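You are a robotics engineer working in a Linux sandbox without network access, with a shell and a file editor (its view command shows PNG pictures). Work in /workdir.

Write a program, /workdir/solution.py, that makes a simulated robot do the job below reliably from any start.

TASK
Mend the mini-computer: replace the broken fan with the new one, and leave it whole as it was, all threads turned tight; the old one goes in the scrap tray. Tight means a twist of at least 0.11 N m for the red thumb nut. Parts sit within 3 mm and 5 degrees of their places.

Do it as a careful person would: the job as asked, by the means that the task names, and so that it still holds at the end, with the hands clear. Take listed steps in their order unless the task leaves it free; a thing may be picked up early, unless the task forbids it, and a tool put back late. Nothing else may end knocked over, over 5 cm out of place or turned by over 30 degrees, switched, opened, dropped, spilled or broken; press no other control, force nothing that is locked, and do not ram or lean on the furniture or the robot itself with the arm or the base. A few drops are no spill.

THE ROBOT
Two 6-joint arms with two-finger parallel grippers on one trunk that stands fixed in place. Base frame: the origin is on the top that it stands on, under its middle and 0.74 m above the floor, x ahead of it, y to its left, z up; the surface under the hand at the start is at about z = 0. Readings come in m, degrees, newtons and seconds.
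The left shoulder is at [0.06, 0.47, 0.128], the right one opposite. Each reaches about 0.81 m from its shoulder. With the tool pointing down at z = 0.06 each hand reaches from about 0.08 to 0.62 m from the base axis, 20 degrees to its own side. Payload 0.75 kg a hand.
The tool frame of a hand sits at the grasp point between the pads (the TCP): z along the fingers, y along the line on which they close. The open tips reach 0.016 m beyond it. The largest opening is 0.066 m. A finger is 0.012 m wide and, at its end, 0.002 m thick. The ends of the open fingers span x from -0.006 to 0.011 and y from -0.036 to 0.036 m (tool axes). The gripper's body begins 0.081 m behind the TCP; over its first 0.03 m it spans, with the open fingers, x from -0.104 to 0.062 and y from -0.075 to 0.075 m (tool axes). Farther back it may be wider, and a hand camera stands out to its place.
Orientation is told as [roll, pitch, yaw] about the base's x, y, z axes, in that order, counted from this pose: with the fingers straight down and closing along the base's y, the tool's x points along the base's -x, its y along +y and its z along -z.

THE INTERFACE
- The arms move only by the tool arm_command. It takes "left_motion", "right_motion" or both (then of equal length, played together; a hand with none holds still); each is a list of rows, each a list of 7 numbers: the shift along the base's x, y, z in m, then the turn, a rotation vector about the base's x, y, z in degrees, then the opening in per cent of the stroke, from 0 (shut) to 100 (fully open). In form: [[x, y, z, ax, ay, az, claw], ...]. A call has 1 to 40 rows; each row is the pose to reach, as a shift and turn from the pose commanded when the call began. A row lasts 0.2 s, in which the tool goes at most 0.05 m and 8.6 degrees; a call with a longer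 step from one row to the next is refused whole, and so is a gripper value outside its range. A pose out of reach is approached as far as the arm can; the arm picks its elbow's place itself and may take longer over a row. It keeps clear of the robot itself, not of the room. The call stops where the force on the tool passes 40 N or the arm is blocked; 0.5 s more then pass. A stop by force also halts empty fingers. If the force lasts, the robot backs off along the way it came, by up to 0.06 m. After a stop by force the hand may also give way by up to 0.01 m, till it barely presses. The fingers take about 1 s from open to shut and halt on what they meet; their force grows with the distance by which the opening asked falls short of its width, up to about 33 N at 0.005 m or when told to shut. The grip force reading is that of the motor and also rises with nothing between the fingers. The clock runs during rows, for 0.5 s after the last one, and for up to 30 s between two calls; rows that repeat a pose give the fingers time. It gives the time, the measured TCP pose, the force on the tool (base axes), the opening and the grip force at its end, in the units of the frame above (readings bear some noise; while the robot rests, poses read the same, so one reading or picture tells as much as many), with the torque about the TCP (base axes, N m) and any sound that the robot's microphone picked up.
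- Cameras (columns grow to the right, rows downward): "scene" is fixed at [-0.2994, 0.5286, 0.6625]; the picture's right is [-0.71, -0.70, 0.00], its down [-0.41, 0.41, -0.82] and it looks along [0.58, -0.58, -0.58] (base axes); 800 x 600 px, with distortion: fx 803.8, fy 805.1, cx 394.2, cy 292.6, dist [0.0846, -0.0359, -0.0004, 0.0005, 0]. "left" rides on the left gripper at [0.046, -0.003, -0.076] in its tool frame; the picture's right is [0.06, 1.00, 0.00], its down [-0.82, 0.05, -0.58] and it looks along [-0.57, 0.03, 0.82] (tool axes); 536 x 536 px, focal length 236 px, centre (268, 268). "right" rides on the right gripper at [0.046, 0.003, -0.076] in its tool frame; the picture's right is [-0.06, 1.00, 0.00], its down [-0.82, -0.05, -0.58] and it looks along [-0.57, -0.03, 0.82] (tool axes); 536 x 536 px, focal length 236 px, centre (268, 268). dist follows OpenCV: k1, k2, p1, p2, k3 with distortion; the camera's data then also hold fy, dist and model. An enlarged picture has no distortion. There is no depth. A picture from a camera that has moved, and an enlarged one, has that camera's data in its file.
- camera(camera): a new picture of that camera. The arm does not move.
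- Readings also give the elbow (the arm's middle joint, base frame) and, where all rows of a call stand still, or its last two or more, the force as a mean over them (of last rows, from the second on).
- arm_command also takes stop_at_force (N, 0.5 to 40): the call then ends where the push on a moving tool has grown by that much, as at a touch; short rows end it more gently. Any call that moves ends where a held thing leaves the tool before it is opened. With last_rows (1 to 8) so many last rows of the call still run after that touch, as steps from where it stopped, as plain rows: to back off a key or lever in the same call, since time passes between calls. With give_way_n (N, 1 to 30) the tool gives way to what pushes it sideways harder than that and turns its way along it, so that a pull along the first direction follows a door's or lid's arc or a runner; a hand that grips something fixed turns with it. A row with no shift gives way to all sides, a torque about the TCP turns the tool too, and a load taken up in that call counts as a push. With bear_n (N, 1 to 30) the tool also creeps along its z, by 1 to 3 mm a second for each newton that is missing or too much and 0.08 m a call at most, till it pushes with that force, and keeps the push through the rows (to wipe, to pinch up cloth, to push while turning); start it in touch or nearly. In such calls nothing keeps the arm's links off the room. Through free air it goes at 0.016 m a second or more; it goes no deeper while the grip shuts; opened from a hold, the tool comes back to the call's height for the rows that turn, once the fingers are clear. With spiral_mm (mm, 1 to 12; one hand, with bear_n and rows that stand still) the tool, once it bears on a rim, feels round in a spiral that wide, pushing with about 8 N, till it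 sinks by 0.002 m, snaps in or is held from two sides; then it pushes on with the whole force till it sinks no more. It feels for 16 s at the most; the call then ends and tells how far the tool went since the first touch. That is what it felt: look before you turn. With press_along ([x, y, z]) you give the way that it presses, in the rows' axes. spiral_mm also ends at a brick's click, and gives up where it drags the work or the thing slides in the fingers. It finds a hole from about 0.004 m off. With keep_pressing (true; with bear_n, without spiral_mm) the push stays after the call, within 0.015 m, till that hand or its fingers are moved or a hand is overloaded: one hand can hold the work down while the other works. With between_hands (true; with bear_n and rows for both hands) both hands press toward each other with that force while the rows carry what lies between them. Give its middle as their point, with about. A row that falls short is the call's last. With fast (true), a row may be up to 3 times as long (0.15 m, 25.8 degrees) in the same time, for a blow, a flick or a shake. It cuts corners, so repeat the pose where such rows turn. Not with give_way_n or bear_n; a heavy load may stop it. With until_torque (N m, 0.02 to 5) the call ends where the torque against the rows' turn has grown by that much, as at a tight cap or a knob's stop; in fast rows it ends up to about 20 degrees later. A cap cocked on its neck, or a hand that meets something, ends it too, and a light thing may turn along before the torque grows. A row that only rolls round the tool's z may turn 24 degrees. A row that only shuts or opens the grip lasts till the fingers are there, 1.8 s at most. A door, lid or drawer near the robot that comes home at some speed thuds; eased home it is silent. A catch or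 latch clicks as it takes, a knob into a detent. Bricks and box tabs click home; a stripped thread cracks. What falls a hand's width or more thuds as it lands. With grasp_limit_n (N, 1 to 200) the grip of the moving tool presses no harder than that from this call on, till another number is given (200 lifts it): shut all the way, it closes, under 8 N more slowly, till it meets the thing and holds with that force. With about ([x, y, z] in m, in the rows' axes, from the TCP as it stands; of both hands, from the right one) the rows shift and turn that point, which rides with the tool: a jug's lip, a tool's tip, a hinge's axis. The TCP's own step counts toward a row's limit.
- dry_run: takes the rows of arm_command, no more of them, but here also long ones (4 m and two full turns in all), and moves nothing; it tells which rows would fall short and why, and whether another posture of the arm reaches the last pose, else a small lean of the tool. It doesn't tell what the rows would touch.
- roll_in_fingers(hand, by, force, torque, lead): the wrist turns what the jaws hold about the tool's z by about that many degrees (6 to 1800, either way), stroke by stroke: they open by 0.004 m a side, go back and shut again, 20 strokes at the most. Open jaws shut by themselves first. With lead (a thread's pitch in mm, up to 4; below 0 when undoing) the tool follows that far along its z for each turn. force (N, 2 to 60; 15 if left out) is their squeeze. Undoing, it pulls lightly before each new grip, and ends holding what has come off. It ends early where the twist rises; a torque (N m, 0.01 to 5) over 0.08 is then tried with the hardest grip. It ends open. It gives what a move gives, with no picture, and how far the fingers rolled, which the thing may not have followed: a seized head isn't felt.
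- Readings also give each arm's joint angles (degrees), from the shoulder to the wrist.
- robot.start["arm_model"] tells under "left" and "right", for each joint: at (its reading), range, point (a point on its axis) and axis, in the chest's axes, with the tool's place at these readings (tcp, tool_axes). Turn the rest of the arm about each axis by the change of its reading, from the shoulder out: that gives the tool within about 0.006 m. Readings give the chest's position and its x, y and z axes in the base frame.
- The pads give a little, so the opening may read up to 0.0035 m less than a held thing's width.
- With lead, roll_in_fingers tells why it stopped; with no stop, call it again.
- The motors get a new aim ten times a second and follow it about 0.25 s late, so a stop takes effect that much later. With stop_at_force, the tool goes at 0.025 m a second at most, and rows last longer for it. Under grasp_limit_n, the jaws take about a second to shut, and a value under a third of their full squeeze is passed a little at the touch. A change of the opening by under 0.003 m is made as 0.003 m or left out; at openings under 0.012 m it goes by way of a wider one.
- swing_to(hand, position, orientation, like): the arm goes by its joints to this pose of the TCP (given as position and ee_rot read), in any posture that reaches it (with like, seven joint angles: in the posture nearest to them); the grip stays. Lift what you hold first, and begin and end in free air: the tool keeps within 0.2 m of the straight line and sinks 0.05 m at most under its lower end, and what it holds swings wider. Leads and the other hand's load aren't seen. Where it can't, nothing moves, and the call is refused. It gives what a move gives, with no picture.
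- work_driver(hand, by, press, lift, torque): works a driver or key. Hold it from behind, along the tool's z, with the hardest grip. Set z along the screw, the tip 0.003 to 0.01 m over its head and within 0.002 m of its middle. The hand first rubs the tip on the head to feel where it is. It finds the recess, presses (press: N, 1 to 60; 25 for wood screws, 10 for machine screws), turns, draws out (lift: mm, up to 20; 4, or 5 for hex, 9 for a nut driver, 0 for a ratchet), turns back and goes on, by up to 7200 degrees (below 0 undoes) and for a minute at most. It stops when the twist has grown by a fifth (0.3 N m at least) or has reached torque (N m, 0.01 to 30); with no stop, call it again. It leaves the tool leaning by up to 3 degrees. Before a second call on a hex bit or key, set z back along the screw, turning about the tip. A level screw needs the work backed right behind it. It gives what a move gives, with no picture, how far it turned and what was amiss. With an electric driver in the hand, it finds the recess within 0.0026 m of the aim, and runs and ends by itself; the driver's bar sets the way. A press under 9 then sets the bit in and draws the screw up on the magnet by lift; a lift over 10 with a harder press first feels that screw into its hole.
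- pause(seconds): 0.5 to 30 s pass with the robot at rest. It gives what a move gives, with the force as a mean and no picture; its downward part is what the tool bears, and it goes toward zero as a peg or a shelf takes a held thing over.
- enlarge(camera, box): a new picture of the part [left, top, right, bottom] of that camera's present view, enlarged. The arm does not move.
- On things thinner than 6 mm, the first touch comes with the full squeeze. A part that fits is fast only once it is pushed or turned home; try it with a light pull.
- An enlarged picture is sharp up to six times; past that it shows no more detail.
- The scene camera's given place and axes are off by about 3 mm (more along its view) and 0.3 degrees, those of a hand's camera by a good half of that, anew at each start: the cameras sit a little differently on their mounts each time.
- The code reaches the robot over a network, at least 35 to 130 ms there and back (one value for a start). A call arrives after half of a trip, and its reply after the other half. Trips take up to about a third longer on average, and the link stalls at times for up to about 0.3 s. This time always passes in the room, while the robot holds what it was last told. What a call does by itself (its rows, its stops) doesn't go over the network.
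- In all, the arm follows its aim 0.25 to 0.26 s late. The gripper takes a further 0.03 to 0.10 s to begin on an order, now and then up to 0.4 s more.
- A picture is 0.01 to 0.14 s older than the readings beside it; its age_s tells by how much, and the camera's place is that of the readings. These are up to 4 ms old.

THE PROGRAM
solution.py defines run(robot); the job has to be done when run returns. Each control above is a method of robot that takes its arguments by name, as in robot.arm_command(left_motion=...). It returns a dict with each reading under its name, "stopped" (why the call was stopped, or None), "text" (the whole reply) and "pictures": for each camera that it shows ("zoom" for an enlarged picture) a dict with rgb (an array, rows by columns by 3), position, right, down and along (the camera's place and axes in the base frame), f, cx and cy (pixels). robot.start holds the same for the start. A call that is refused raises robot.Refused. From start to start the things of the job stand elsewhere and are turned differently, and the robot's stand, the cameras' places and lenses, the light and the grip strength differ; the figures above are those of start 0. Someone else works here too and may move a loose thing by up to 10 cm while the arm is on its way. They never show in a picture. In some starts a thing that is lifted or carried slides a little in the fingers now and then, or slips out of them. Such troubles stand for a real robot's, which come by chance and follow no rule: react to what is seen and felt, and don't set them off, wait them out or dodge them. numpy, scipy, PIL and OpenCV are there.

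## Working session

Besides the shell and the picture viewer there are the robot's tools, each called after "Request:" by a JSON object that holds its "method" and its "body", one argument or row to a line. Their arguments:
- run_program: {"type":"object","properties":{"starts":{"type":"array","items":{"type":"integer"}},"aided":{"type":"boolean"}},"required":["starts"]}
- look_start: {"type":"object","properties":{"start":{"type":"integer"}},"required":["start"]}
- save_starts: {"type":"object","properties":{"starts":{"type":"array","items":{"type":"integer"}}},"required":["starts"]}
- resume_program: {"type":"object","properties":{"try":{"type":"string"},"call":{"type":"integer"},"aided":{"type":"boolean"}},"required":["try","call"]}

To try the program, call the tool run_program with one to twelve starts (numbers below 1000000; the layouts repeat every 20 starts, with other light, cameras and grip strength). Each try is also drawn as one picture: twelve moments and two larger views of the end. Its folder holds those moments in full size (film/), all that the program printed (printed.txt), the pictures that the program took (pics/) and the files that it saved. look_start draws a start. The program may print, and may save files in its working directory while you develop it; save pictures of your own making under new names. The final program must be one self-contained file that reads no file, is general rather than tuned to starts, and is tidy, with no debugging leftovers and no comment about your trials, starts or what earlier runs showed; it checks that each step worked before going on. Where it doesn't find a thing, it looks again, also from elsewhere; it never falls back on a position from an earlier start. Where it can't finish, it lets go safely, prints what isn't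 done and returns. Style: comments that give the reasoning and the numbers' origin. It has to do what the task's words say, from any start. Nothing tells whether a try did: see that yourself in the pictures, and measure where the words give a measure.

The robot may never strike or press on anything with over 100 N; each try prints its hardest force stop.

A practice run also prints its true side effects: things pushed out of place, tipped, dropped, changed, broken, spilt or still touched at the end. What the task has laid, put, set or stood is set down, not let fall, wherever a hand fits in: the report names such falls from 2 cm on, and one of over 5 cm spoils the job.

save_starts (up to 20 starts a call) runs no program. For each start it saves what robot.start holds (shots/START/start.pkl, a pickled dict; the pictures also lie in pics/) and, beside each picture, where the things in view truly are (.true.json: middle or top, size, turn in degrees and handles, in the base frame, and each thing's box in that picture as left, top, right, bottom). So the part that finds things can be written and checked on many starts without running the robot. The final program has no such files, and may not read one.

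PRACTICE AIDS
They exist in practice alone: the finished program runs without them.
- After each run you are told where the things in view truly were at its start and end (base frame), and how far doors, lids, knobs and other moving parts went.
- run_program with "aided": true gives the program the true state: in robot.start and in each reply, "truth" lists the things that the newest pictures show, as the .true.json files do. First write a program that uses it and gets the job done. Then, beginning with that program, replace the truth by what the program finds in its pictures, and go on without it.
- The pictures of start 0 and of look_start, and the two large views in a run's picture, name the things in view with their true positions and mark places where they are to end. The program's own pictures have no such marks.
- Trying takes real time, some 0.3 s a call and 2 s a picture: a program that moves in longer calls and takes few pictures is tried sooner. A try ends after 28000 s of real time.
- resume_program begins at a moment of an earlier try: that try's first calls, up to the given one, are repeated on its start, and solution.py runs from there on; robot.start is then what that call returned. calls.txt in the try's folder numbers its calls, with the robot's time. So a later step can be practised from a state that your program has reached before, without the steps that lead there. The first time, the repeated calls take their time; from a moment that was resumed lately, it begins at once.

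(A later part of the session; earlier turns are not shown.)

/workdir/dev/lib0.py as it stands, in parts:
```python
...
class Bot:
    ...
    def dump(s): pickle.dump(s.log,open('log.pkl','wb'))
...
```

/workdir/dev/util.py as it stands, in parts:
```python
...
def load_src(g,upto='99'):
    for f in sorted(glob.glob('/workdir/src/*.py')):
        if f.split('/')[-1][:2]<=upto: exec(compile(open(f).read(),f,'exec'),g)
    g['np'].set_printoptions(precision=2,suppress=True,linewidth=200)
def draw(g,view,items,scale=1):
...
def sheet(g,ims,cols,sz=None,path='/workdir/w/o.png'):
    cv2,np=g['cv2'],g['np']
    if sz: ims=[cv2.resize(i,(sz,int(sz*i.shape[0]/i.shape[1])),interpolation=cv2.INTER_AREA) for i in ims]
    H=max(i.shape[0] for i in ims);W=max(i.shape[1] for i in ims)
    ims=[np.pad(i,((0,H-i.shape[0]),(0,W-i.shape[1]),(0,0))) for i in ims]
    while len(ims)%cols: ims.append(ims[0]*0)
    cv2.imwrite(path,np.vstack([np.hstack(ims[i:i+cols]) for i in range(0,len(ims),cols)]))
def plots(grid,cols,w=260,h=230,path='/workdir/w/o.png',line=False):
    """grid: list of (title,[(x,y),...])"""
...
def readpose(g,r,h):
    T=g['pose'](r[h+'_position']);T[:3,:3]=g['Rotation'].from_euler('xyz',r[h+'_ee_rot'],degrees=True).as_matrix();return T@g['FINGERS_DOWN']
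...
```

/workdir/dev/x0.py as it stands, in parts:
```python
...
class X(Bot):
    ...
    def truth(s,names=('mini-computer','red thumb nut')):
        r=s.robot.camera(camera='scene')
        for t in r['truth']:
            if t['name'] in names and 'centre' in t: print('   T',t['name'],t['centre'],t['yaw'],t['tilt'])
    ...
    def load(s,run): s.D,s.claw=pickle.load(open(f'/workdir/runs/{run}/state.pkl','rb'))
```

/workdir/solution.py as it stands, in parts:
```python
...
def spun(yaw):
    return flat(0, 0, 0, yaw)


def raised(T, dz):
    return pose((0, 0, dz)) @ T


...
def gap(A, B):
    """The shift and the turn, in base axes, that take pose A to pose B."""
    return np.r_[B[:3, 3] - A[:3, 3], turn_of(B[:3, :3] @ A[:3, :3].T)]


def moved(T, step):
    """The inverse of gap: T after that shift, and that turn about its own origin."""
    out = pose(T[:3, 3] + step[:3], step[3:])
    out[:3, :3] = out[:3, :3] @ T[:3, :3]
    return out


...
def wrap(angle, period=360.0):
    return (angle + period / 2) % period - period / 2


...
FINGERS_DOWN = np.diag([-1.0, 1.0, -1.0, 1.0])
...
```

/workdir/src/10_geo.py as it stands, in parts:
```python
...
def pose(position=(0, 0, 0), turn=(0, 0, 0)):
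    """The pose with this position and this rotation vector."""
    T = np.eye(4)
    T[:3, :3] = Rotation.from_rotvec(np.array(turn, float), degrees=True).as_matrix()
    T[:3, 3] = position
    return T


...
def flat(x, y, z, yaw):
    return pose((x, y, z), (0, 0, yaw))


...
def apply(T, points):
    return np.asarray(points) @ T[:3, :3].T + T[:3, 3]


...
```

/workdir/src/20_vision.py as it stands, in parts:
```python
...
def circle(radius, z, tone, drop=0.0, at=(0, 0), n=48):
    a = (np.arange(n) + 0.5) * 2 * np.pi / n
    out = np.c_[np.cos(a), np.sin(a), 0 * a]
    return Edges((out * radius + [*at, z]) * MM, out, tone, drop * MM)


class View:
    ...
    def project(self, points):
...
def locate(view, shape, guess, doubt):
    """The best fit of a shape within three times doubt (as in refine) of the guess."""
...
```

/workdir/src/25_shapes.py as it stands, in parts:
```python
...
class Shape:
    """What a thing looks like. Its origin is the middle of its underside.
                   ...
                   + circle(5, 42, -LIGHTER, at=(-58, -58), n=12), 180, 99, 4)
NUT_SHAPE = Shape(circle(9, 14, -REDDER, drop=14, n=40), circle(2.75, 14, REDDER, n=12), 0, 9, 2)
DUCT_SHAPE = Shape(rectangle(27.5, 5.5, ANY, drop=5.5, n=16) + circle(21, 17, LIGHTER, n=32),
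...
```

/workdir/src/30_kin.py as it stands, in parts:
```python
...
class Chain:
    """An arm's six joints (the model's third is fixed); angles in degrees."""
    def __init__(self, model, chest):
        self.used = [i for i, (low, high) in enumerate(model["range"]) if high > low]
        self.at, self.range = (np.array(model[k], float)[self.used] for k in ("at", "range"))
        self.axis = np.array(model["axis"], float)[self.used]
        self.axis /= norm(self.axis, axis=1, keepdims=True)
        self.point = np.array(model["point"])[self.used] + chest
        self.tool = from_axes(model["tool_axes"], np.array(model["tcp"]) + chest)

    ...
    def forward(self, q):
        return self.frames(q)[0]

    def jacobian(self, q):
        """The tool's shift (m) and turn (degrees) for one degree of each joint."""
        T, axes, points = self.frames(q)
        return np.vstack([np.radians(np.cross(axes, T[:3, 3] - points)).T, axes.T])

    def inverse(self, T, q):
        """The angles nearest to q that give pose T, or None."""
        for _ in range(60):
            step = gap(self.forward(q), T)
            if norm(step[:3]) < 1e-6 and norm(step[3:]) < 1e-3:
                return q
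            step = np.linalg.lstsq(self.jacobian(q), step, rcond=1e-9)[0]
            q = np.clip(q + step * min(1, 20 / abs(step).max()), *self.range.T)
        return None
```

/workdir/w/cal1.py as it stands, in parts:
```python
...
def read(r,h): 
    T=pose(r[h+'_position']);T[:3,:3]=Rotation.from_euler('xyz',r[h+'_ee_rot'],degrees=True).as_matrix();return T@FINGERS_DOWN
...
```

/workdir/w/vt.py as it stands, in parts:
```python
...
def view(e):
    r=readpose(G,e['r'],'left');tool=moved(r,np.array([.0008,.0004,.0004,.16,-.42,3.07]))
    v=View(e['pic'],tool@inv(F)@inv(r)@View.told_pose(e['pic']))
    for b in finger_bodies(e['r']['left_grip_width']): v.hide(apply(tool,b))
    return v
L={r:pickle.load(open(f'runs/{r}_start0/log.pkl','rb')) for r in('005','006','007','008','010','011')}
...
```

View /workdir/w/o.png

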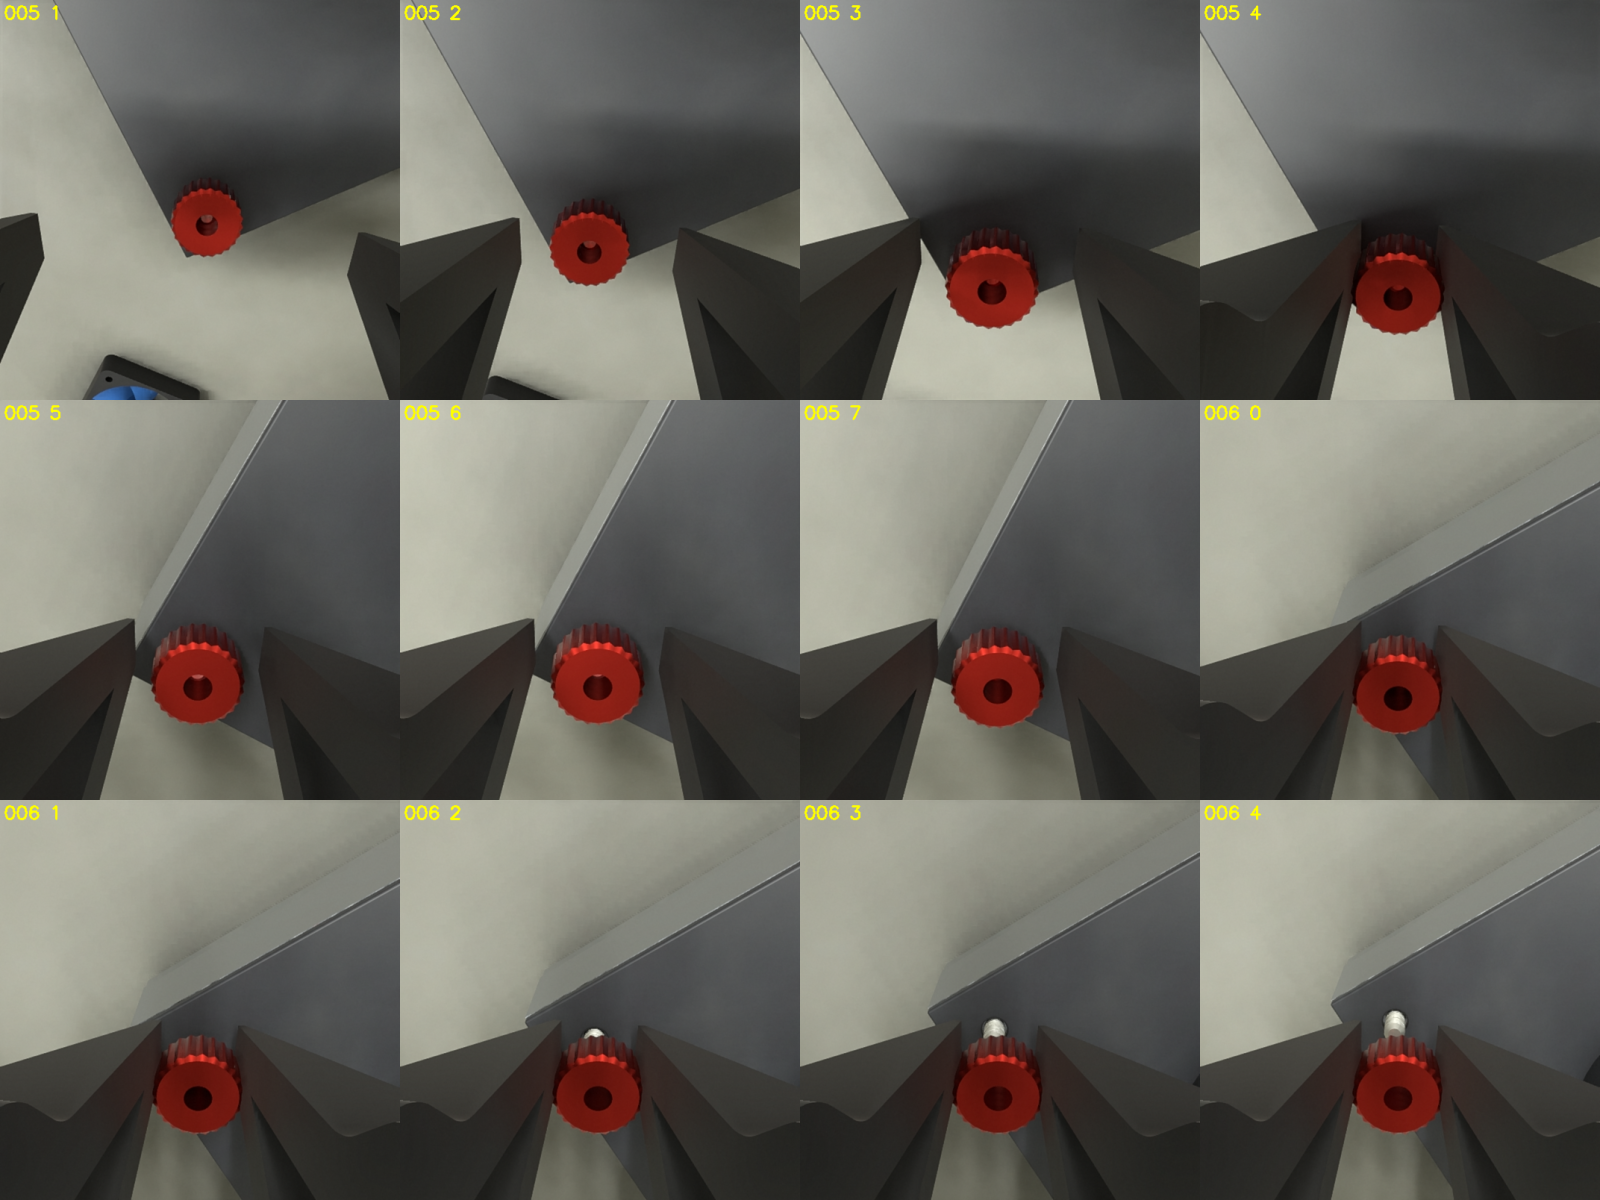

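View /workdir/start0/pics/000_scene.png

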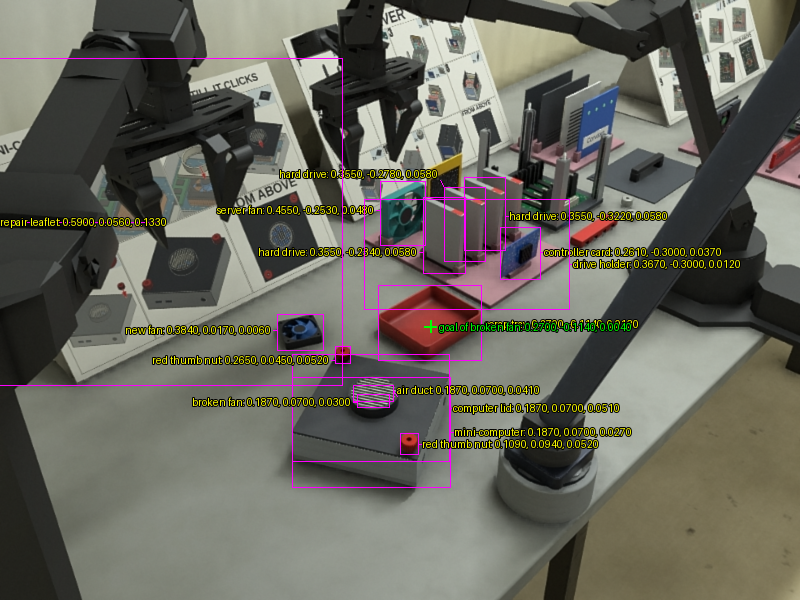

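```bash
cd /workdir; cat > w/nut.py <<'E'
exec(open('w/vt.py').read().split("W=flat")[0])
ims=[]
for run,i in [('005',1),('005',2),('005',3),('005',5),('005',7),('006',2),('006',4),('006',5),('006',6)]:
    e=L[run][i];v=view(e)
    rgb=v.smooth;red=(np.log(rgb[...,0])-.5*np.log(rgb[...,1]*rgb[...,2]))>.5
    n,lab,stt,cen=cv2.connectedComponentsWithStats(red.astype(np.uint8));k=1+stt[1:,4].argmax()
    uv=cen[k];d=v.pose[:3,:3]@np.r_[(uv-v.centre)/v.focal,1]
    tool=readpose(G,e['r'],'left')
    z=.055 if run=='005' else tool[2,3]-.008
    p=v.pose[:3,3]+d*(z-v.pose[2,3])/d[2]
    g=flat(p[0],p[1],z-.010,0)
    f=locate(v,Shape(circle(8.7,14,-REDDER,drop=14,n=40),circle(2.75,14,REDDER,n=12),0,9,2),g,[.002,.002,.004,.3,.3,.01])
    print(run,i,v.size,'%.2f %.2f'%(f.match,f.shown),f.pose[:3,3]*1e3,tool[:3,3]*1e3,np.sqrt(np.diag(f.spread))*[1e3,1e3,1e3,1,1,1])
    im=draw(G,v,[(circle(8.7,14,-REDDER,drop=14,n=40)+circle(2.75,14,REDDER,n=12)+circle(8.7,14,-REDDER,n=40),f.pose)],3)
    c=(v.project(apply(f.pose,[0,0,.008]))*3).astype(int);ims.append(im[max(c[1]-330,0):c[1]+330,max(c[0]-330,0):c[0]+330])
sheet(G,ims,3,520)
E
python3 w/nut.py
```

```text
005 1 [536 536] 0.54 1.00 [267.78  44.98  42.11] [264.2  42.7  97.7] [0.18 0.08 0.47 0.27 0.28 0.01]
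005 2 [536 536] 0.50 1.00 [267.77  44.68  42.94] [263.5  46.3  82.2] [0.16 0.06 0.39 0.26 0.28 0.01]
005 3 [536 536] 0.52 1.00 [268.89  44.6   40.72] [263.9  45.4  63.1] [0.15 0.06 0.28 0.25 0.27 0.01]
005 5 [536 536] 0.65 1.00 [268.2   50.53  41.25] [265.8  46.5  64.3] [0.08 0.12 0.24 0.27 0.25 0.01]
005 7 [536 536] 0.69 1.00 [268.38  51.44  42.14] [265.5  46.4  65.7] [0.08 0.11 0.24 0.25 0.25 0.01]
006 2 [536 536] 0.76 0.88 [266.68  59.36  49.45] [266.4  51.7  72.8] [0.07 0.19 0.31 0.25 0.27 0.01]
006 4 [536 536] 0.64 0.90 [266.54  59.67  60.8 ] [266.1  52.2  84. ] [0.06 0.15 0.26 0.26 0.26 0.01]
006 5 [536 536] 0.70 0.90 [266.74  59.5   65.28] [266.   51.8  88.7] [0.07 0.16 0.27 0.26 0.27 0.01]
006 6 [536 536] 0.64 0.90 [305.36 299.2   -4.25] [298.7 298.4  16.1] [0.16 0.07 0.26 0.27 0.26 0.01]
```

View /workdir/w/o.png

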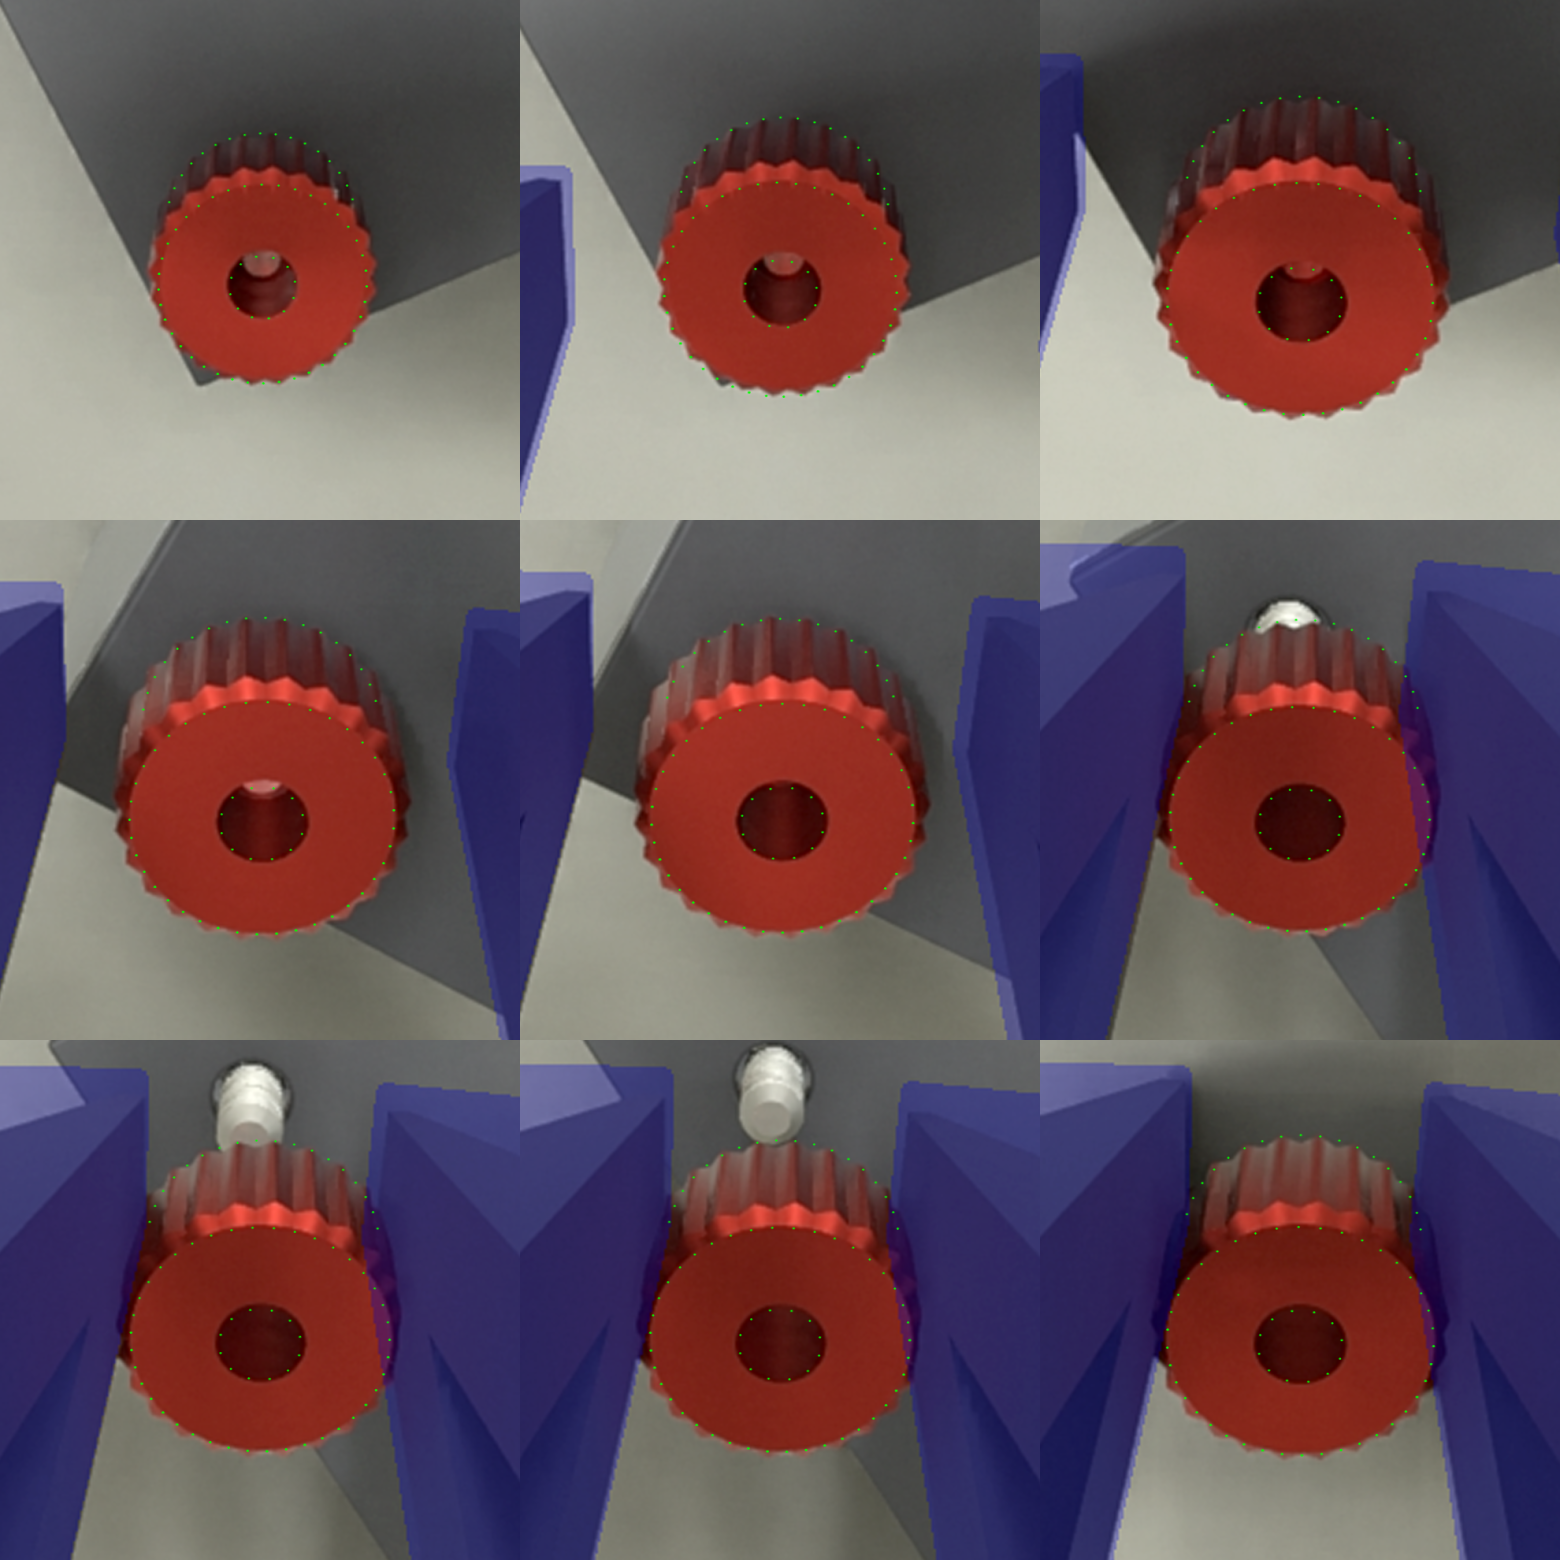

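```bash
cd /workdir; sed -i 's/circle(8.7,14,-REDDER,drop=14,n=40)+circle(2.75,14,REDDER,n=12)+circle(8.7,14,-REDDER,n=40)/S.edges/; s/Shape(circle(8.7,14,-REDDER,drop=14,n=40),circle(2.75,14,REDDER,n=12),0,9,2)/S/; s/^ims=\[\]/ims=[];S=Shape(circle(8.75,13.2,-REDDER,drop=13.2,n=40),circle(2.8,14,WARMER,n=24),0,9,2)/' w/nut.py; python3 w/nut.py; python3 - <<'E'
import pickle,numpy as np
t=pickle.load(open('/workdir/w/truth.pkl','rb'))
SL=np.array([.06,.47]);SR=np.array([.06,-.47])
d=lambda p:'%3d/%3d'%(np.linalg.norm(p-SL)*1e3,np.linalg.norm(p-SR)*1e3)
for s in range(20):
    T=t[s];c=T.get('mini-computer') or T['computer lid'];p=np.array(c['centre'][:2]);a=np.radians(c['yaw']+45);u=.082*np.array([np.cos(a),np.sin(a)])
    f=np.array(T['new fan']['centre'][:2]) if 'new fan' in T else np.zeros(2);tr=np.array(T['scrap tray']['centre'][:2]) if 'scrap tray' in T else np.zeros(2)
    print(s,p,int(c['yaw']),'c',d(p),'n',d(p+u),d(p-u),'fan',f,d(f),'tray',tr,d(tr),'hold',T.get('drive holder',{}).get('centre',[0,0])[:2])
E
cat runs/013_start1/printed.txt | tail -32 | cut -c1-220
```

```text
005 1 [536 536] 0.64 1.00 [267.28  44.87  43.62] [264.2  42.7  97.7] [0.2  0.07 0.51 0.26 0.28 0.01]
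005 2 [536 536] 0.45 1.00 [267.91  44.7   42.59] [263.5  46.3  82.2] [0.17 0.06 0.38 0.26 0.29 0.01]
005 3 [536 536] 0.47 1.00 [268.38  44.49  42.17] [263.9  45.4  63.1] [0.14 0.06 0.26 0.26 0.29 0.01]
005 5 [536 536] 0.69 1.00 [267.97  50.1   42.66] [265.8  46.5  64.3] [0.07 0.12 0.24 0.28 0.26 0.01]
005 7 [536 536] 0.48 1.00 [268.15  50.84  43.79] [265.5  46.4  65.7] [0.09 0.13 0.26 0.28 0.27 0.01]
006 2 [536 536] 0.57 0.91 [266.74  58.58  51.24] [266.4  51.7  72.8] [0.07 0.2  0.31 0.29 0.27 0.01]
006 4 [536 536] 0.59 0.91 [266.51  58.91  62.59] [266.1  52.2  84. ] [0.06 0.17 0.27 0.29 0.26 0.01]
006 5 [536 536] 0.61 0.92 [266.73  58.9   66.85] [266.   51.8  88.7] [0.06 0.15 0.25 0.29 0.26 0.01]
006 6 [536 536] 0.53 0.89 [304.83 299.17  -2.82] [298.7 298.4  16.1] [0.14 0.06 0.24 0.27 0.3  0.01]
0 [0.187 0.07 ] -62 c 419/554 n 471/555 379/566 fan [0.384 0.017] 556/584 tray [ 0.27  -0.114] 620/413 hold [0.367, -0.3]
1 [0.319 0.28 ] -56 c 321/793 n 396/809 249/786 fan [0.293 0.008] 517/531 tray [0.413 0.046] 551/625 hold [0.368, -0.2]
2 [0.345 0.019] -68 c 533/565 n 602/582 468/561 fan [ 0.312 -0.158] 676/401 tray [ 0.156 -0.14 ] 617/343 hold [0.318, -0.4]
3 [0.41  0.174] -42 c 458/732 n 521/778 402/693 fan [0.249 0.113] 403/612 tray [ 0.339 -0.113] 646/453 hold [0.368, -0.3]
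4 [ 0.191 -0.054] -111 c 540/436 n 621/378 459/500 fan [ 0.296 -0.205] 715/354 tray [ 0.38  -0.023] 587/549 hold [0.367, -0.4]
5 [0.245 0.173] -89 c 349/669 n 429/634 271/711 fan [0.38  0.227] 401/766 tray [0. 0.] 473/473 hold [0, 0]
6 [0.33  0.088] -100 c 467/619 n 549/584 385/663 fan [ 0.222 -0.069] 562/432 tray [ 0.377 -0.108] 659/481 hold [0.368, -0.3]
7 [0.392 0.151] -82 c 460/704 n 541/696 379/721 fan [0.22 0.07] 430/563 tray [ 0.286 -0.106] 618/428 hold [0.367, -0.3]
8 [0.206 0.099] -94 c 398/587 n 476/545 322/637 fan [ 0.167 -0.115] 594/370 tray [ 0.29  -0.205] 713/350 hold [0.317, -0.45]
9 [0.304 0.112] -128 c 433/631 n 507/561 362/703 fan [ 0.423 -0.15 ] 718/483 tray [ 0.244 -0.204] 698/323 hold [0.367, -0.4]
10 [0.264 0.093] -174 c 428/598 n 466/522 404/676 fan [ 0.17  -0.137] 616/350 tray [ 0.363 -0.058] 608/511 hold [0.368, -0.3]
11 [0.365 0.049] -120 c 519/601 n 597/547 444/662 fan [ 0.193 -0.065] 551/426 tray [ 0.387 -0.151] 701/456 hold [0.367, -0.35]
12 [0.322 0.097] -102 c 455/624 n 537/585 373/671 fan [0.158 0.002] 478/482 tray [ 0.329 -0.126] 653/436 hold [0.318, -0.3]
13 [ 0.252 -0.011] -73 c 517/497 n 582/496 458/511 fan [ 0.315 -0.155] 675/405 tray [0.219 0.189] 322/677 hold [0.367, -0.35]
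14 [0.25  0.075] -23 c 438/577 n 451/634 440/526 fan [ 0.147 -0.115] 591/365 tray [ 0.305 -0.115] 634/431 hold [0.368, -0.3]
15 [0.312 0.121] -177 c 430/642 n 454/565 420/720 fan [ 0.287 -0.036] 554/489 tray [ 0.449 -0.056] 654/568 hold [0.367, -0.25]
16 [0.338 0.148] -51 c 425/677 n 488/707 369/656 fan [ 0.137 -0.166] 640/313 tray [ 0.332 -0.161] 687/411 hold [0, 0]
17 [0.355 0.061] -55 c 504/607 n 565/638 449/585 fan [ 0.135 -0.068] 543/408 tray [ 0.377 -0.146] 692/453 hold [0.317, -0.35]
18 [ 0.374 -0.028] -27 c 588/542 n 614/609 574/478 fan [ 0.203 -0.094] 581/402 tray [ 0.362 -0.229] 761/386 hold [0.368, -0.4]
19 [0.438 0.241] -101 c 441/805 n 517/770 369/846 fan [0.16  0.009] 471/489 tray [0. 0.] 473/473 hold [0, 0]
rad [ 4.2 -0.   0. ] [-4.5  3.5 -2.3] [ 2.9 -0.3  1.6] None []
rad [ 3.5 -0.   0. ] [-4.9  3.3 -2.9] [4.4 0.4 0.6] None []
rad [ 2.8 -0.   0. ] [-5.7  3.3 -3.7] [4.7 0.2 1.4] None []
rad [ 2.1 -0.   0. ] [-7.   3.4 -5.4] [ 5.9 -0.5  0.9] None []
rad [ 1.4 -0.   0. ] [-7.6  3.3 -6. ] [ 5.1 -0.2  0.6] None []
rad [ 0.7 -0.   0. ] [-8.2  3.4 -6.8] [6.5 0.6 0.6] None []
rad [0. 0. 0.] [-8.6  3.1 -7.6] [ 6.8 -0.1 -0.2] None []
rad [ 2. -0.  0.] [-8.6  3.1 -7.5] [ 1.2 -0.8 -1.6] None []
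rad [ 4. -0.  0.] [-8.   3.3 -6.7] [-1.6 -0.2 -1.1] None []
rad [ 6. -0.  0.] [-5.5  3.4 -3.2] [-3.   0.4 -2.7] None []
rad [ 8. -0.  0.] [-3.6  3.3 -1.2] [-5.5  0.1 -1.6] None []
rad [10. -0.  0.] [-3.5  3.2 -1.2] [-4.8 -0.3 -0.6] None []
rad [12. -0.  0.] [-3.4  3.3 -1.1] [-4.4 -0.7 -0.5] None []
rad [10. -0.  0.] [-3.3  3.3 -1.1] [1.3 1.2 1.3] None []
rad [ 8. -0.  0.] [-4.5  3.1 -2.1] [ 4.3 -0.4  0.6] None []
rad [ 6. -0.  0.] [-7.8  3.2 -6. ] [7.2 0.2 0.9] None []
rad [ 4. -0.  0.] [-9.1  3.1 -7.5] [ 6.9 -0.2 -0.3] None []
rad [ 2. -0.  0.] [-10.7   3.1  -7.1] [6.5 0.8 0.4] None []
rad [0. 0. 0.] [-13.1   3.2  -6.9] [ 6.4 -0.2  1.2] None []
Traceback (most recent call last):
  File "solution.py", line 150, in run
    r=robot.swing_to(hand=h,position=[.3,.12,.14],orientation=[0,0,0]);S['C']=P;show('swing',r)
Refused: it found no way there; nothing moved
```

```bash
cd /workdir; python3 - <<'E'
import re
s=open('src/30_kin.py').read()
s=s.replace('''        self.used = [i for i, (low, high) in enumerate(model["range"]) if high > low]
        self.at, self.range = (np.array(model[k], float)[self.used] for k in ("at", "range"))
''','''        self.used = [i for i, (low, high) in enumerate(model["range"]) if high > low]
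        self.at, self.range = (np.array(model[k], float)[self.used] for k in ("at", "range"))
''')
s=s.replace('''        """The angles nearest to q that give pose T, or None."""''','''        """The angles nearest to q that give pose T, or None. The roll may lie outside its range."""''')
s=s.replace('''            q = np.clip(q + step * min(1, 20 / abs(step).max()), *self.range.T)
''','''            q = q + step * min(1, 20 / abs(step).max())
            q = np.r_[np.clip(q[:5], *self.range[:5].T), wrap(q[5])]
''')
open('src/30_kin.py','w').write(s)
s=open('src/25_shapes.py').read()
s=s.replace('NUT_SHAPE = Shape(circle(9, 14, -REDDER, drop=14, n=40), circle(2.75, 14, REDDER, n=12), 0, 9, 2)','NUT_SHAPE = Shape(circle(8.6, 13.2, -REDDER, drop=13.2, n=40), circle(2.75, 14, WARMER, n=24), 0, 9, 2)')
open('src/25_shapes.py','w').write(s)
E
cat > src/40_arm.py <<'E'


# ---------------------------------------------------------------- moving an arm

class Mishap(Exception):
    """A step didn't work, but may be tried again."""


class Link:
    """The robot with its latest readings."""

    def __init__(self, robot):
        self.robot, self.reading = robot, dict(robot.start)

    def call(self, control, **arguments):
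        reply = getattr(self.robot, control)(**arguments)
        self.reading.update(reply)
        return reply


STROKE = 0.066
# How far each joint trails its aim through friction, in degrees; refined while the arm moves.
FRICTION = np.array([0.15, 0.75, 0.4, 0.25, 0.27, 0.2])


class Mover:
    """Brings an arm's read pose to where it is wanted.

    A joint comes to rest short of its aim by its sag under gravity plus its friction against the
    way it came. Both are estimated after each free move, and the next aim leads by as much."""

    def __init__(self, link, side):
        self.link, self.side = link, side
        self.chain = Chain(link.reading["arm_model"][side], np.array(link.reading["chest position"]))
        self.lag = np.c_[np.zeros(6), FRICTION]
        self.lag_spread = np.array([np.diag([1.0, (0.3 * f) ** 2]) for f in FRICTION])
        self.command = pose(self.value("position")) @ FINGERS_DOWN
        self.command_known = False
        self.opening = STROKE

    def value(self, name):
        return self.link.reading[f"{self.side}_{name}"]

    @property
    def read(self):
        T = pose(self.value("position"))
        T[:3, :3] = Rotation.from_euler("xyz", self.value("ee_rot"), degrees=True).as_matrix()
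        return T @ FINGERS_DOWN

    @property
    def joints(self):
        told = np.array(self.value("joint angles"), float)[self.chain.used]
        exact = self.chain.inverse(self.read, told)
        return told if exact is None else exact

    def send(self, poses, **options):
        """Command these poses, one to a row, in as few calls as may be. Gives the last reply."""
        while True:
            # A rotation vector from the call's first pose is only unique below half a turn.
            rows = []
            for T in poses[:40]:
                step = gap(self.command, T)
                if norm(step[3:]) > 165:
                    break
                rows.append([*step.tolist(), float(100 * self.opening / STROKE)])
            reply = self.link.call("arm_command", **{f"{self.side}_motion": rows}, **options)
            if reply["stopped"]:
                self.command = self.chain.forward(self.joints + self.lag[:, 0])
                self.command_known = False
                self.lag_spread[:, 0, 0] += 0.3
                return reply
            self.command, poses = poses[len(rows) - 1], poses[len(rows):]
            if not poses:
                return reply

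    def drive(self, q, step=0.03, free=True, **options):
        """Move the joints evenly to q, with the tool going about step (m) in a row."""
        start = self.joints
        way = np.sign(q - start) * (abs(q - start) > 0.02)
        lead = self.lag[:, 0] + way * self.lag[:, 1]
        length = norm(gap(self.chain.forward(start), self.chain.forward(q))[:3])
        poses = [self.command]
        for share in np.linspace(0, 1, 2 + int(max(length / step, abs(q - start).max() / 7)))[1:]:
            last = poses[-1]
            leg = gap(last, self.chain.forward(start + share * (q - start) + lead))
            rows = 1 + int(max(norm(leg[:3]) / 0.048, norm(leg[3:]) / 8.4))
            poses += [moved(last, leg * (k + 1) / rows) for k in range(rows)]
        reply = self.send(poses[1:], **options)
        if free and not reply["stopped"]:
            self.learn(start, way, q + lead)
        return reply

    def learn(self, start, way, aim):
        """One Kalman step on each joint's sag and friction."""
        now = self.joints
        travel = abs(now - start)
        for j in range(6):
            came = way[j] or np.sign(now[j] - start[j]) * (travel[j] > 0.15)
            # The load on the joints changes with the whole posture.
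            drift = min(1.0, 0.03 + 0.02 * travel[1:5].max() + 0.003 * travel[5]) * FRICTION[j]
            self.lag_spread[j] += np.diag([drift, 0.3 * drift]) ** 2
            if came:
                h, P = np.array([1.0, came]), self.lag_spread[j]
                gain = P @ h / (h @ P @ h + 0.05 ** 2)
                self.lag[j] += gain * (aim[j] - now[j] - h @ self.lag[j])
                self.lag_spread[j] = P - np.outer(gain, h @ P)
        self.lag[:, 1] = np.clip(self.lag[:, 1], 0.4 * FRICTION, 2 * FRICTION)

    def get_in_step(self):
        """After a stop the commanded pose is only roughly known; a swing on the spot sets it."""
        if not self.command_known:
            T = self.chain.forward(self.joints + self.lag[:, 0])
            angles = Rotation.from_matrix((T @ FINGERS_DOWN)[:3, :3]).as_euler("xyz", degrees=True)
            try:
                self.link.call("swing_to", hand=self.side, position=T[:3, 3].tolist(),
                               orientation=angles.tolist(), like=list(self.value("joint angles")))
            except self.link.robot.Refused:
                return
            self.command, self.command_known = T, True
            self.lag_spread[:, 0, 0] += 0.3

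    def relax(self):
        """Aim each joint at where it is, so that none is on the point of slipping."""
        return self.drive(self.joints, free=False)

    def roll(self, angle, pace=23.0, **options):
        """Turn the last joint alone, anticlockwise as seen from above."""
        rows = 1 + int(abs(angle) / pace)
        return self.send([self.command @ spun(-angle * (k + 1) / rows) for k in range(rows)], **options)

    def set_fingers(self, opening, **options):
        self.opening = min(opening, STROKE)
        self.send([self.command], **options)
        return self.value("grip_width")
E
cat > dev/build.py <<'E'
"""build.py [extra files...]: concatenates src into solution.py, then the extras"""
import glob,sys
s=''.join(open(f).read() for f in sorted(glob.glob('/workdir/src/*.py')))
for f in sys.argv[1:]: s+='\n'+open(f).read()
open('/workdir/solution.py','w').write(s);compile(s,'solution.py','exec');print(len(s.split('\n')),'lines')
E
cat > w/x14.py <<'E'
import pickle
np.set_printoptions(precision=2,suppress=True,linewidth=200)
def run(robot):
    link=Link(robot);A={s:Mover(link,s) for s in('left','right')};out=[]
    for s,y in(('right',-.42),('left',.42)):
        a=A[s];a.drive(a.chain.inverse(flat(.3,y,.25,0)@FINGERS_DOWN,a.joints));t=link.reading['time_s'];b=a.read;a.get_in_step()
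        print(s,a.command_known,link.reading['time_s']-t,gap(b,a.read)*[1e3,1e3,1e3,1,1,1],a.lag.T)
    pics={c:link.call('camera',camera=c) for c in('scene','left','right')};print(list(pics['left']))
    pickle.dump((robot.start,dict(link.reading),pics),open('home.pkl','wb'))
    a=A['left'];rng=np.random.default_rng(1)
    def go(T,fine):
        q=a.joints
        if fine:
            J=a.chain.jacobian(q);d=np.zeros(6);k=[0,1,2,5];r=[0,1,2,5];d[k]=np.linalg.solve(J[np.ix_(r,k)],gap(a.read,T)[r]);q=q+d
        else: q=a.chain.inverse(T,q)
        r=a.drive(q,step=.01 if norm(gap(a.read,T)[:3])<.04 else .03);e=gap(T,a.read)*[1e3,1e3,1e3,1,1,1];out.append((T,fine,q,a.joints,a.lag.copy(),e));return e
    for P in(flat(.25,.15,.15,20),flat(.33,.03,.14,-60)):
        P=P@FINGERS_DOWN
        for fine in(0,1):
            E=[]
            for i in range(4):
                T=pose(rng.normal(0,.004,3))@P
                e=[go(raised(T,.03),0),go(T,0),go(T,fine),go(T,fine),go(raised(T,-.006),fine)]
                E.append([[norm(x[:2]),x[2],norm(x[3:5])] for x in e])
            print('fine',fine,'xy',np.array(E)[:,:,0].T.round(1).tolist(),'z',np.array(E)[:,:,1].std(0),'tilt',np.array(E)[:,:,2].mean(0))
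        print(a.lag.T)
    b=a.read;a.relax();print('relax',gap(b,a.read)*[1e3,1e3,1e3,1,1,1])
    for ang in(150,-150): a.roll(ang);print('roll',gap(b,a.read)*[1e3,1e3,1e3,1,1,1],link.reading['time_s'])
    a.command_known=False;b=a.read;a.get_in_step();print(a.command_known,gap(b,a.read)*[1e3,1e3,1e3,1,1,1])
    for w in(.05,.03,.02,.066): print(w,a.set_fingers(w),link.reading['time_s'])
    pickle.dump(out,open('out.pkl','wb'))
E
python3 dev/build.py w/x14.py
```

```text
577 lines
```

Request:
{"method": "run_program", "body": {
  "starts": [5,19]
}}

```text
start 5: the program ran to its end; ended at 97 s after 95 calls; force stops 0; side effects: none; picture: runs/014_start5/film.png
truly, at the start (base frame, m): mini-computer middle [0.245, 0.173, 0.027], turned -89.0 degrees; air duct middle [0.245, 0.173, 0.041], turned -89.0 degrees; computer lid middle [0.245, 0.173, 0.051], turned -89.0 degrees; new fan middle [0.38, 0.227, 0.006], turned -65.0 degrees; red thumb nut middle [0.186, 0.23, 0.052], turned -89.0 degrees; red thumb nut middle [0.304, 0.116, 0.052], turned -89.0 degrees; broken fan middle [0.245, 0.173, 0.03], turned -89.0 degrees; scrap tray top [0.187, -0.014, 0.004], turned 42.0 degrees; server frame middle [0.33, -0.405, 0.068], turned -90.0 degrees; vented panel middle [0.399, -0.615, 0.064], turned -90.0 degrees; front panel middle [0.362, -0.615, 0.064], turned -90.0 degrees; panel holder middle [0.418, -0.615, 0.014], turned -90.0 degrees; server leaflet middle [0.594, -0.345, 0.133], turned -90.0 degrees; hard drive middle [0.305, -0.266, 0.058], turned -90.0 degrees; dust screen middle [0.405, -0.247, 0.056], turned -90.0 degrees; hard drive middle [0.305, -0.222, 0.058], turned -90.0 degrees
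truly, at the end (base frame, m): mini-computer middle [0.245, 0.173, 0.027], turned -89.0 degrees; computer lid middle [0.245, 0.173, 0.051], turned -89.0 degrees; new fan middle [0.38, 0.227, 0.006], turned -65.0 degrees; red thumb nut middle [0.186, 0.23, 0.052], turned -89.0 degrees; red thumb nut middle [0.304, 0.116, 0.052], turned -89.0 degrees; scrap tray top [0.187, -0.014, 0.004], turned 42.0 degrees; hard drive middle [0.305, -0.134, 0.058], turned -90.0 degrees; scrap tray middle [0.187, -0.014, 0.013], turned 42.0 degrees; server fan middle [0.405, -0.153, 0.048], turned -90.0 degrees; hard drive middle [0.305, -0.178, 0.058], turned -90.0 degrees; server frame middle [0.33, -0.405, 0.068], turned -90.0 degrees; hard drive middle [0.305, -0.266, 0.058], turned -90.0 degrees; drive holder middle [0.317, -0.2, 0.012], turned -90.0 degrees; hard drive middle [0.305, -0.222, 0.058], turned -90.0 degrees; drive comb middle [0.2, -0.375, 0.008], turned -90.0 degrees; controller card middle [0.211, -0.2, 0.037], turned -90.0 degrees
right True 0.8000000000000003 [ 2.  -0.5 -3.1  0.  -0.2  0. ] [[-0.46  0.03  0.59  0.17 -1.27 -0.34]
 [ 0.15  0.75  0.41  0.25  0.26  0.2 ]]
left True 0.6999999999999997 [-0.2 -0.6 -2.3 -0.  -0.1  0.1] [[ 0.31 -1.2   0.64  0.21 -0.85  0.43]
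 [ 0.15  0.69  0.41  0.25  0.28  0.2 ]]
['stopped', 'text', 'taken', 'pictures']
fine 0 xy [[5.6, 0.6, 2.4, 1.9], [2.3, 1.0, 1.9, 1.4], [2.8, 0.2, 1.4, 0.6], [0.2, 0.2, 0.7, 0.8], [1.1, 0.6, 0.9, 1.6]] z [1.93 0.62 1.23 1.24 1.02] tilt [0.36 0.18 0.27 0.14 0.21]
fine 1 xy [[1.3, 0.7, 1.3, 2.3], [0.6, 0.4, 0.4, 0.0], [0.8, 1.3, 0.5, 0.3], [1.0, 1.0, 0.8, 0.7], [1.4, 0.6, 0.5, 1.2]] z [0.43 1.16 0.22 0.51 0.87] tilt [0.22 0.18 0.3  0.47 0.97]
[[ 0.02 -1.   -0.37 -0.04  0.05 -0.06]
 [ 0.19  0.68  0.34  0.1   0.11  0.12]]
fine 0 xy [[1.4, 1.4, 0.8, 1.8], [1.0, 1.3, 2.1, 0.4], [0.5, 1.4, 0.7, 0.3], [0.4, 0.2, 0.5, 0.7], [1.7, 1.6, 0.7, 0.2]] z [0.87 0.77 0.9  0.53 0.92] tilt [0.19 0.3  0.21 0.12 0.24]
fine 1 xy [[0.7, 1.7, 1.2, 1.5], [0.9, 0.7, 1.0, 1.3], [0.2, 0.5, 1.2, 0.9], [0.7, 1.2, 1.3, 1.1], [1.4, 1.5, 0.8, 1.2]] z [0.86 1.94 0.8  2.09 1.06] tilt [0.32 0.26 0.19 0.49 0.49]
[[-0.07 -1.64  0.44 -0.01 -0.17  0.02]
 [ 0.2   0.78  0.28  0.13  0.11  0.1 ]]
relax [-0.5   1.1  -1.6   0.52  0.3  -0.  ]
roll [ -0.8    1.6   -6.2    1.    -1.13 149.7 ] 89.8
roll [-0.8   1.5  -5.9   0.47  0.39  0.4 ] 91.8
True [-0.9   1.4  -2.8   0.34  0.2  -0.1 ]
0.05 0.05 93.7
0.03 0.0299 94.8
0.02 0.0201 95.8
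0.066 0.066 97.2

start 19: the program ran to its end; ended at 96 s after 95 calls; force stops 0; side effects: none; picture: runs/014_start19/film.png
truly, at the start (base frame, m): mini-computer middle [0.438, 0.241, 0.027], turned -101.0 degrees; air duct middle [0.438, 0.241, 0.041], turned -101.0 degrees; computer lid middle [0.438, 0.241, 0.051], turned -101.0 degrees; new fan middle [0.16, 0.009, 0.006], turned -52.0 degrees; red thumb nut middle [0.392, 0.309, 0.052], turned -101.0 degrees; red thumb nut middle [0.483, 0.173, 0.052], turned -101.0 degrees; broken fan middle [0.438, 0.241, 0.03], turned -101.0 degrees; scrap tray top [0.304, -0.064, 0.004], turned 77.0 degrees; server frame middle [0.38, -0.455, 0.068], turned -90.0 degrees; hard drive middle [0.355, -0.316, 0.058], turned -90.0 degrees; dust screen middle [0.455, -0.297, 0.056], turned -90.0 degrees; front panel middle [0.412, -0.665, 0.064], turned -90.0 degrees; vented panel middle [0.449, -0.665, 0.064], turned -90.0 degrees; drive comb middle [0.25, -0.425, 0.008], turned -90.0 degrees; hard drive middle [0.355, -0.272, 0.058], turned -90.0 degrees; server leaflet middle [0.644, -0.395, 0.133], turned -90.0 degrees
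truly, at the end (base frame, m): mini-computer middle [0.438, 0.241, 0.027], turned -101.0 degrees; air duct middle [0.438, 0.241, 0.041], turned -101.0 degrees; computer lid middle [0.438, 0.241, 0.051], turned -101.0 degrees; new fan middle [0.16, 0.009, 0.006], turned -52.0 degrees; red thumb nut middle [0.392, 0.309, 0.052], turned -101.0 degrees; red thumb nut middle [0.483, 0.173, 0.052], turned -101.0 degrees; broken fan middle [0.438, 0.241, 0.03], turned -101.0 degrees; scrap tray top [0.304, -0.064, 0.004], turned 77.0 degrees; scrap tray middle [0.304, -0.064, 0.013], turned 77.0 degrees; hard drive middle [0.355, -0.184, 0.058], turned -90.0 degrees; hard drive middle [0.355, -0.316, 0.058], turned -90.0 degrees; server frame middle [0.38, -0.455, 0.068], turned -90.0 degrees; drive comb middle [0.25, -0.425, 0.008], turned -90.0 degrees; hard drive middle [0.355, -0.272, 0.058], turned -90.0 degrees; hard drive middle [0.355, -0.228, 0.058], turned -90.0 degrees; controller card middle [0.261, -0.25, 0.037], turned -90.0 degrees
right True 0.8000000000000003 [ 0.2  0.4 -2.9  0.1 -0.   0.2] [[-0.05 -0.17  0.52  0.09 -0.87 -0.34]
 [ 0.15  0.76  0.41  0.25  0.26  0.2 ]]
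left True 0.7999999999999998 [ 1.1 -0.3 -2.   0.1 -0.1 -0. ] [[ 0.14  0.21  0.21 -0.14 -0.61  0.13]
 [ 0.15  0.74  0.4   0.25  0.28  0.2 ]]
['stopped', 'text', 'taken', 'pictures']
fine 0 xy [[0.9, 2.7, 0.6, 0.2], [0.3, 0.8, 0.5, 0.3], [1.3, 0.3, 0.6, 0.9], [1.1, 0.7, 0.4, 0.4], [1.0, 0.6, 0.4, 1.3]] z [4.77 0.42 0.87 1.01 0.9 ] tilt [0.44 0.29 0.21 0.15 0.26]
fine 1 xy [[0.2, 1.3, 0.7, 1.4], [1.0, 1.0, 0.9, 0.9], [1.4, 0.6, 0.4, 0.6], [0.4, 0.2, 0.7, 0.4], [0.6, 0.7, 0.6, 0.4]] z [0.6  0.97 0.42 0.72 0.74] tilt [0.18 0.22 0.28 0.29 0.68]
[[-0.09 -0.85 -0.49 -0.04  0.04 -0.08]
 [ 0.14  0.71  0.33  0.1   0.14  0.1 ]]
fine 0 xy [[1.2, 1.5, 0.7, 1.0], [0.3, 0.8, 0.4, 0.6], [1.0, 0.4, 0.4, 0.3], [2.2, 0.1, 0.4, 0.1], [0.3, 0.2, 1.0, 0.2]] z [2.44 1.51 0.85 0.73 1.5 ] tilt [0.17 0.26 0.18 0.28 0.06]
fine 1 xy [[0.6, 0.8, 0.6, 1.1], [0.8, 0.3, 0.8, 1.5], [0.3, 1.3, 1.0, 1.0], [1.2, 0.6, 0.7, 0.1], [0.6, 1.3, 0.6, 0.4]] z [1.17 0.67 1.65 1.69 1.43] tilt [0.2  0.09 0.26 0.15 0.66]
[[-0.1  -1.06 -0.87  0.04  0.07 -0.16]
 [ 0.17  0.97  0.28  0.1   0.11  0.1 ]]
relax [ 0.4   0.    0.5   0.05 -0.09 -0.  ]
roll [ -0.3   -0.8    1.1    1.37  -1.46 149.59] 88.6
roll [-0.1  -0.5   1.4  -0.14  0.04  0.2 ] 90.6
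True [ 0.4  -0.4   3.   -0.04 -0.14 -0.2 ]
0.05 0.05 92.3
0.03 0.03 93.4
0.02 0.02 94.4
0.066 0.0655 95.7
```

```bash
cd /workdir; cat > w/an14.py <<'E'
import sys;sys.path.insert(0,'dev')
from util import *
load_src(globals(),'40');G=globals()
st,rd,pics=pickle.load(open('runs/014_start5/home.pkl','rb'));print(pics['left']['taken'],pics['left']['text'][:300],list(pics['left']['pictures']['left']))
grid=[]
for run in('014_start5','014_start19'):
    O=pickle.load(open(f'runs/{run}/out.pkl','rb'))
    q=np.array([o[2] for o in O])[1:];n=np.array([o[3] for o in O]);p=n[:-1];n=n[1:];lag=np.array([o[4] for o in O])[:-1]
    d=q-p;way=np.sign(d)*(abs(d)>.02);aim=q+lag[:,:,0]+way*lag[:,:,1]
    for j in range(5):
        k=np.arange(len(q))
        grid.append((f'j{j} lag vs t',[(k[m],(aim-n)[m,j]) for m in((n-p)[:,j]>.5,(n-p)[:,j]<-.5,((n-p)[:,j]>.06)&((n-p)[:,j]<=.5),((n-p)[:,j]<-.06)&((n-p)[:,j]>=-.5),abs(n-p)[:,j]<=.06)]))
    for j in range(5):
        m=abs(d[:,j])<1.5;grid.append((f'j{j} moved vs asked',[(d[m,j],(n-p)[m,j]),([-1,1],[-1,1])]))
plots(grid,5,380,300)
E
python3 w/an14.py
```

```text
 taken ['position', 'right', 'down', 'along', 'f', 'cx', 'cy', 'age_s', 'rgb']
```

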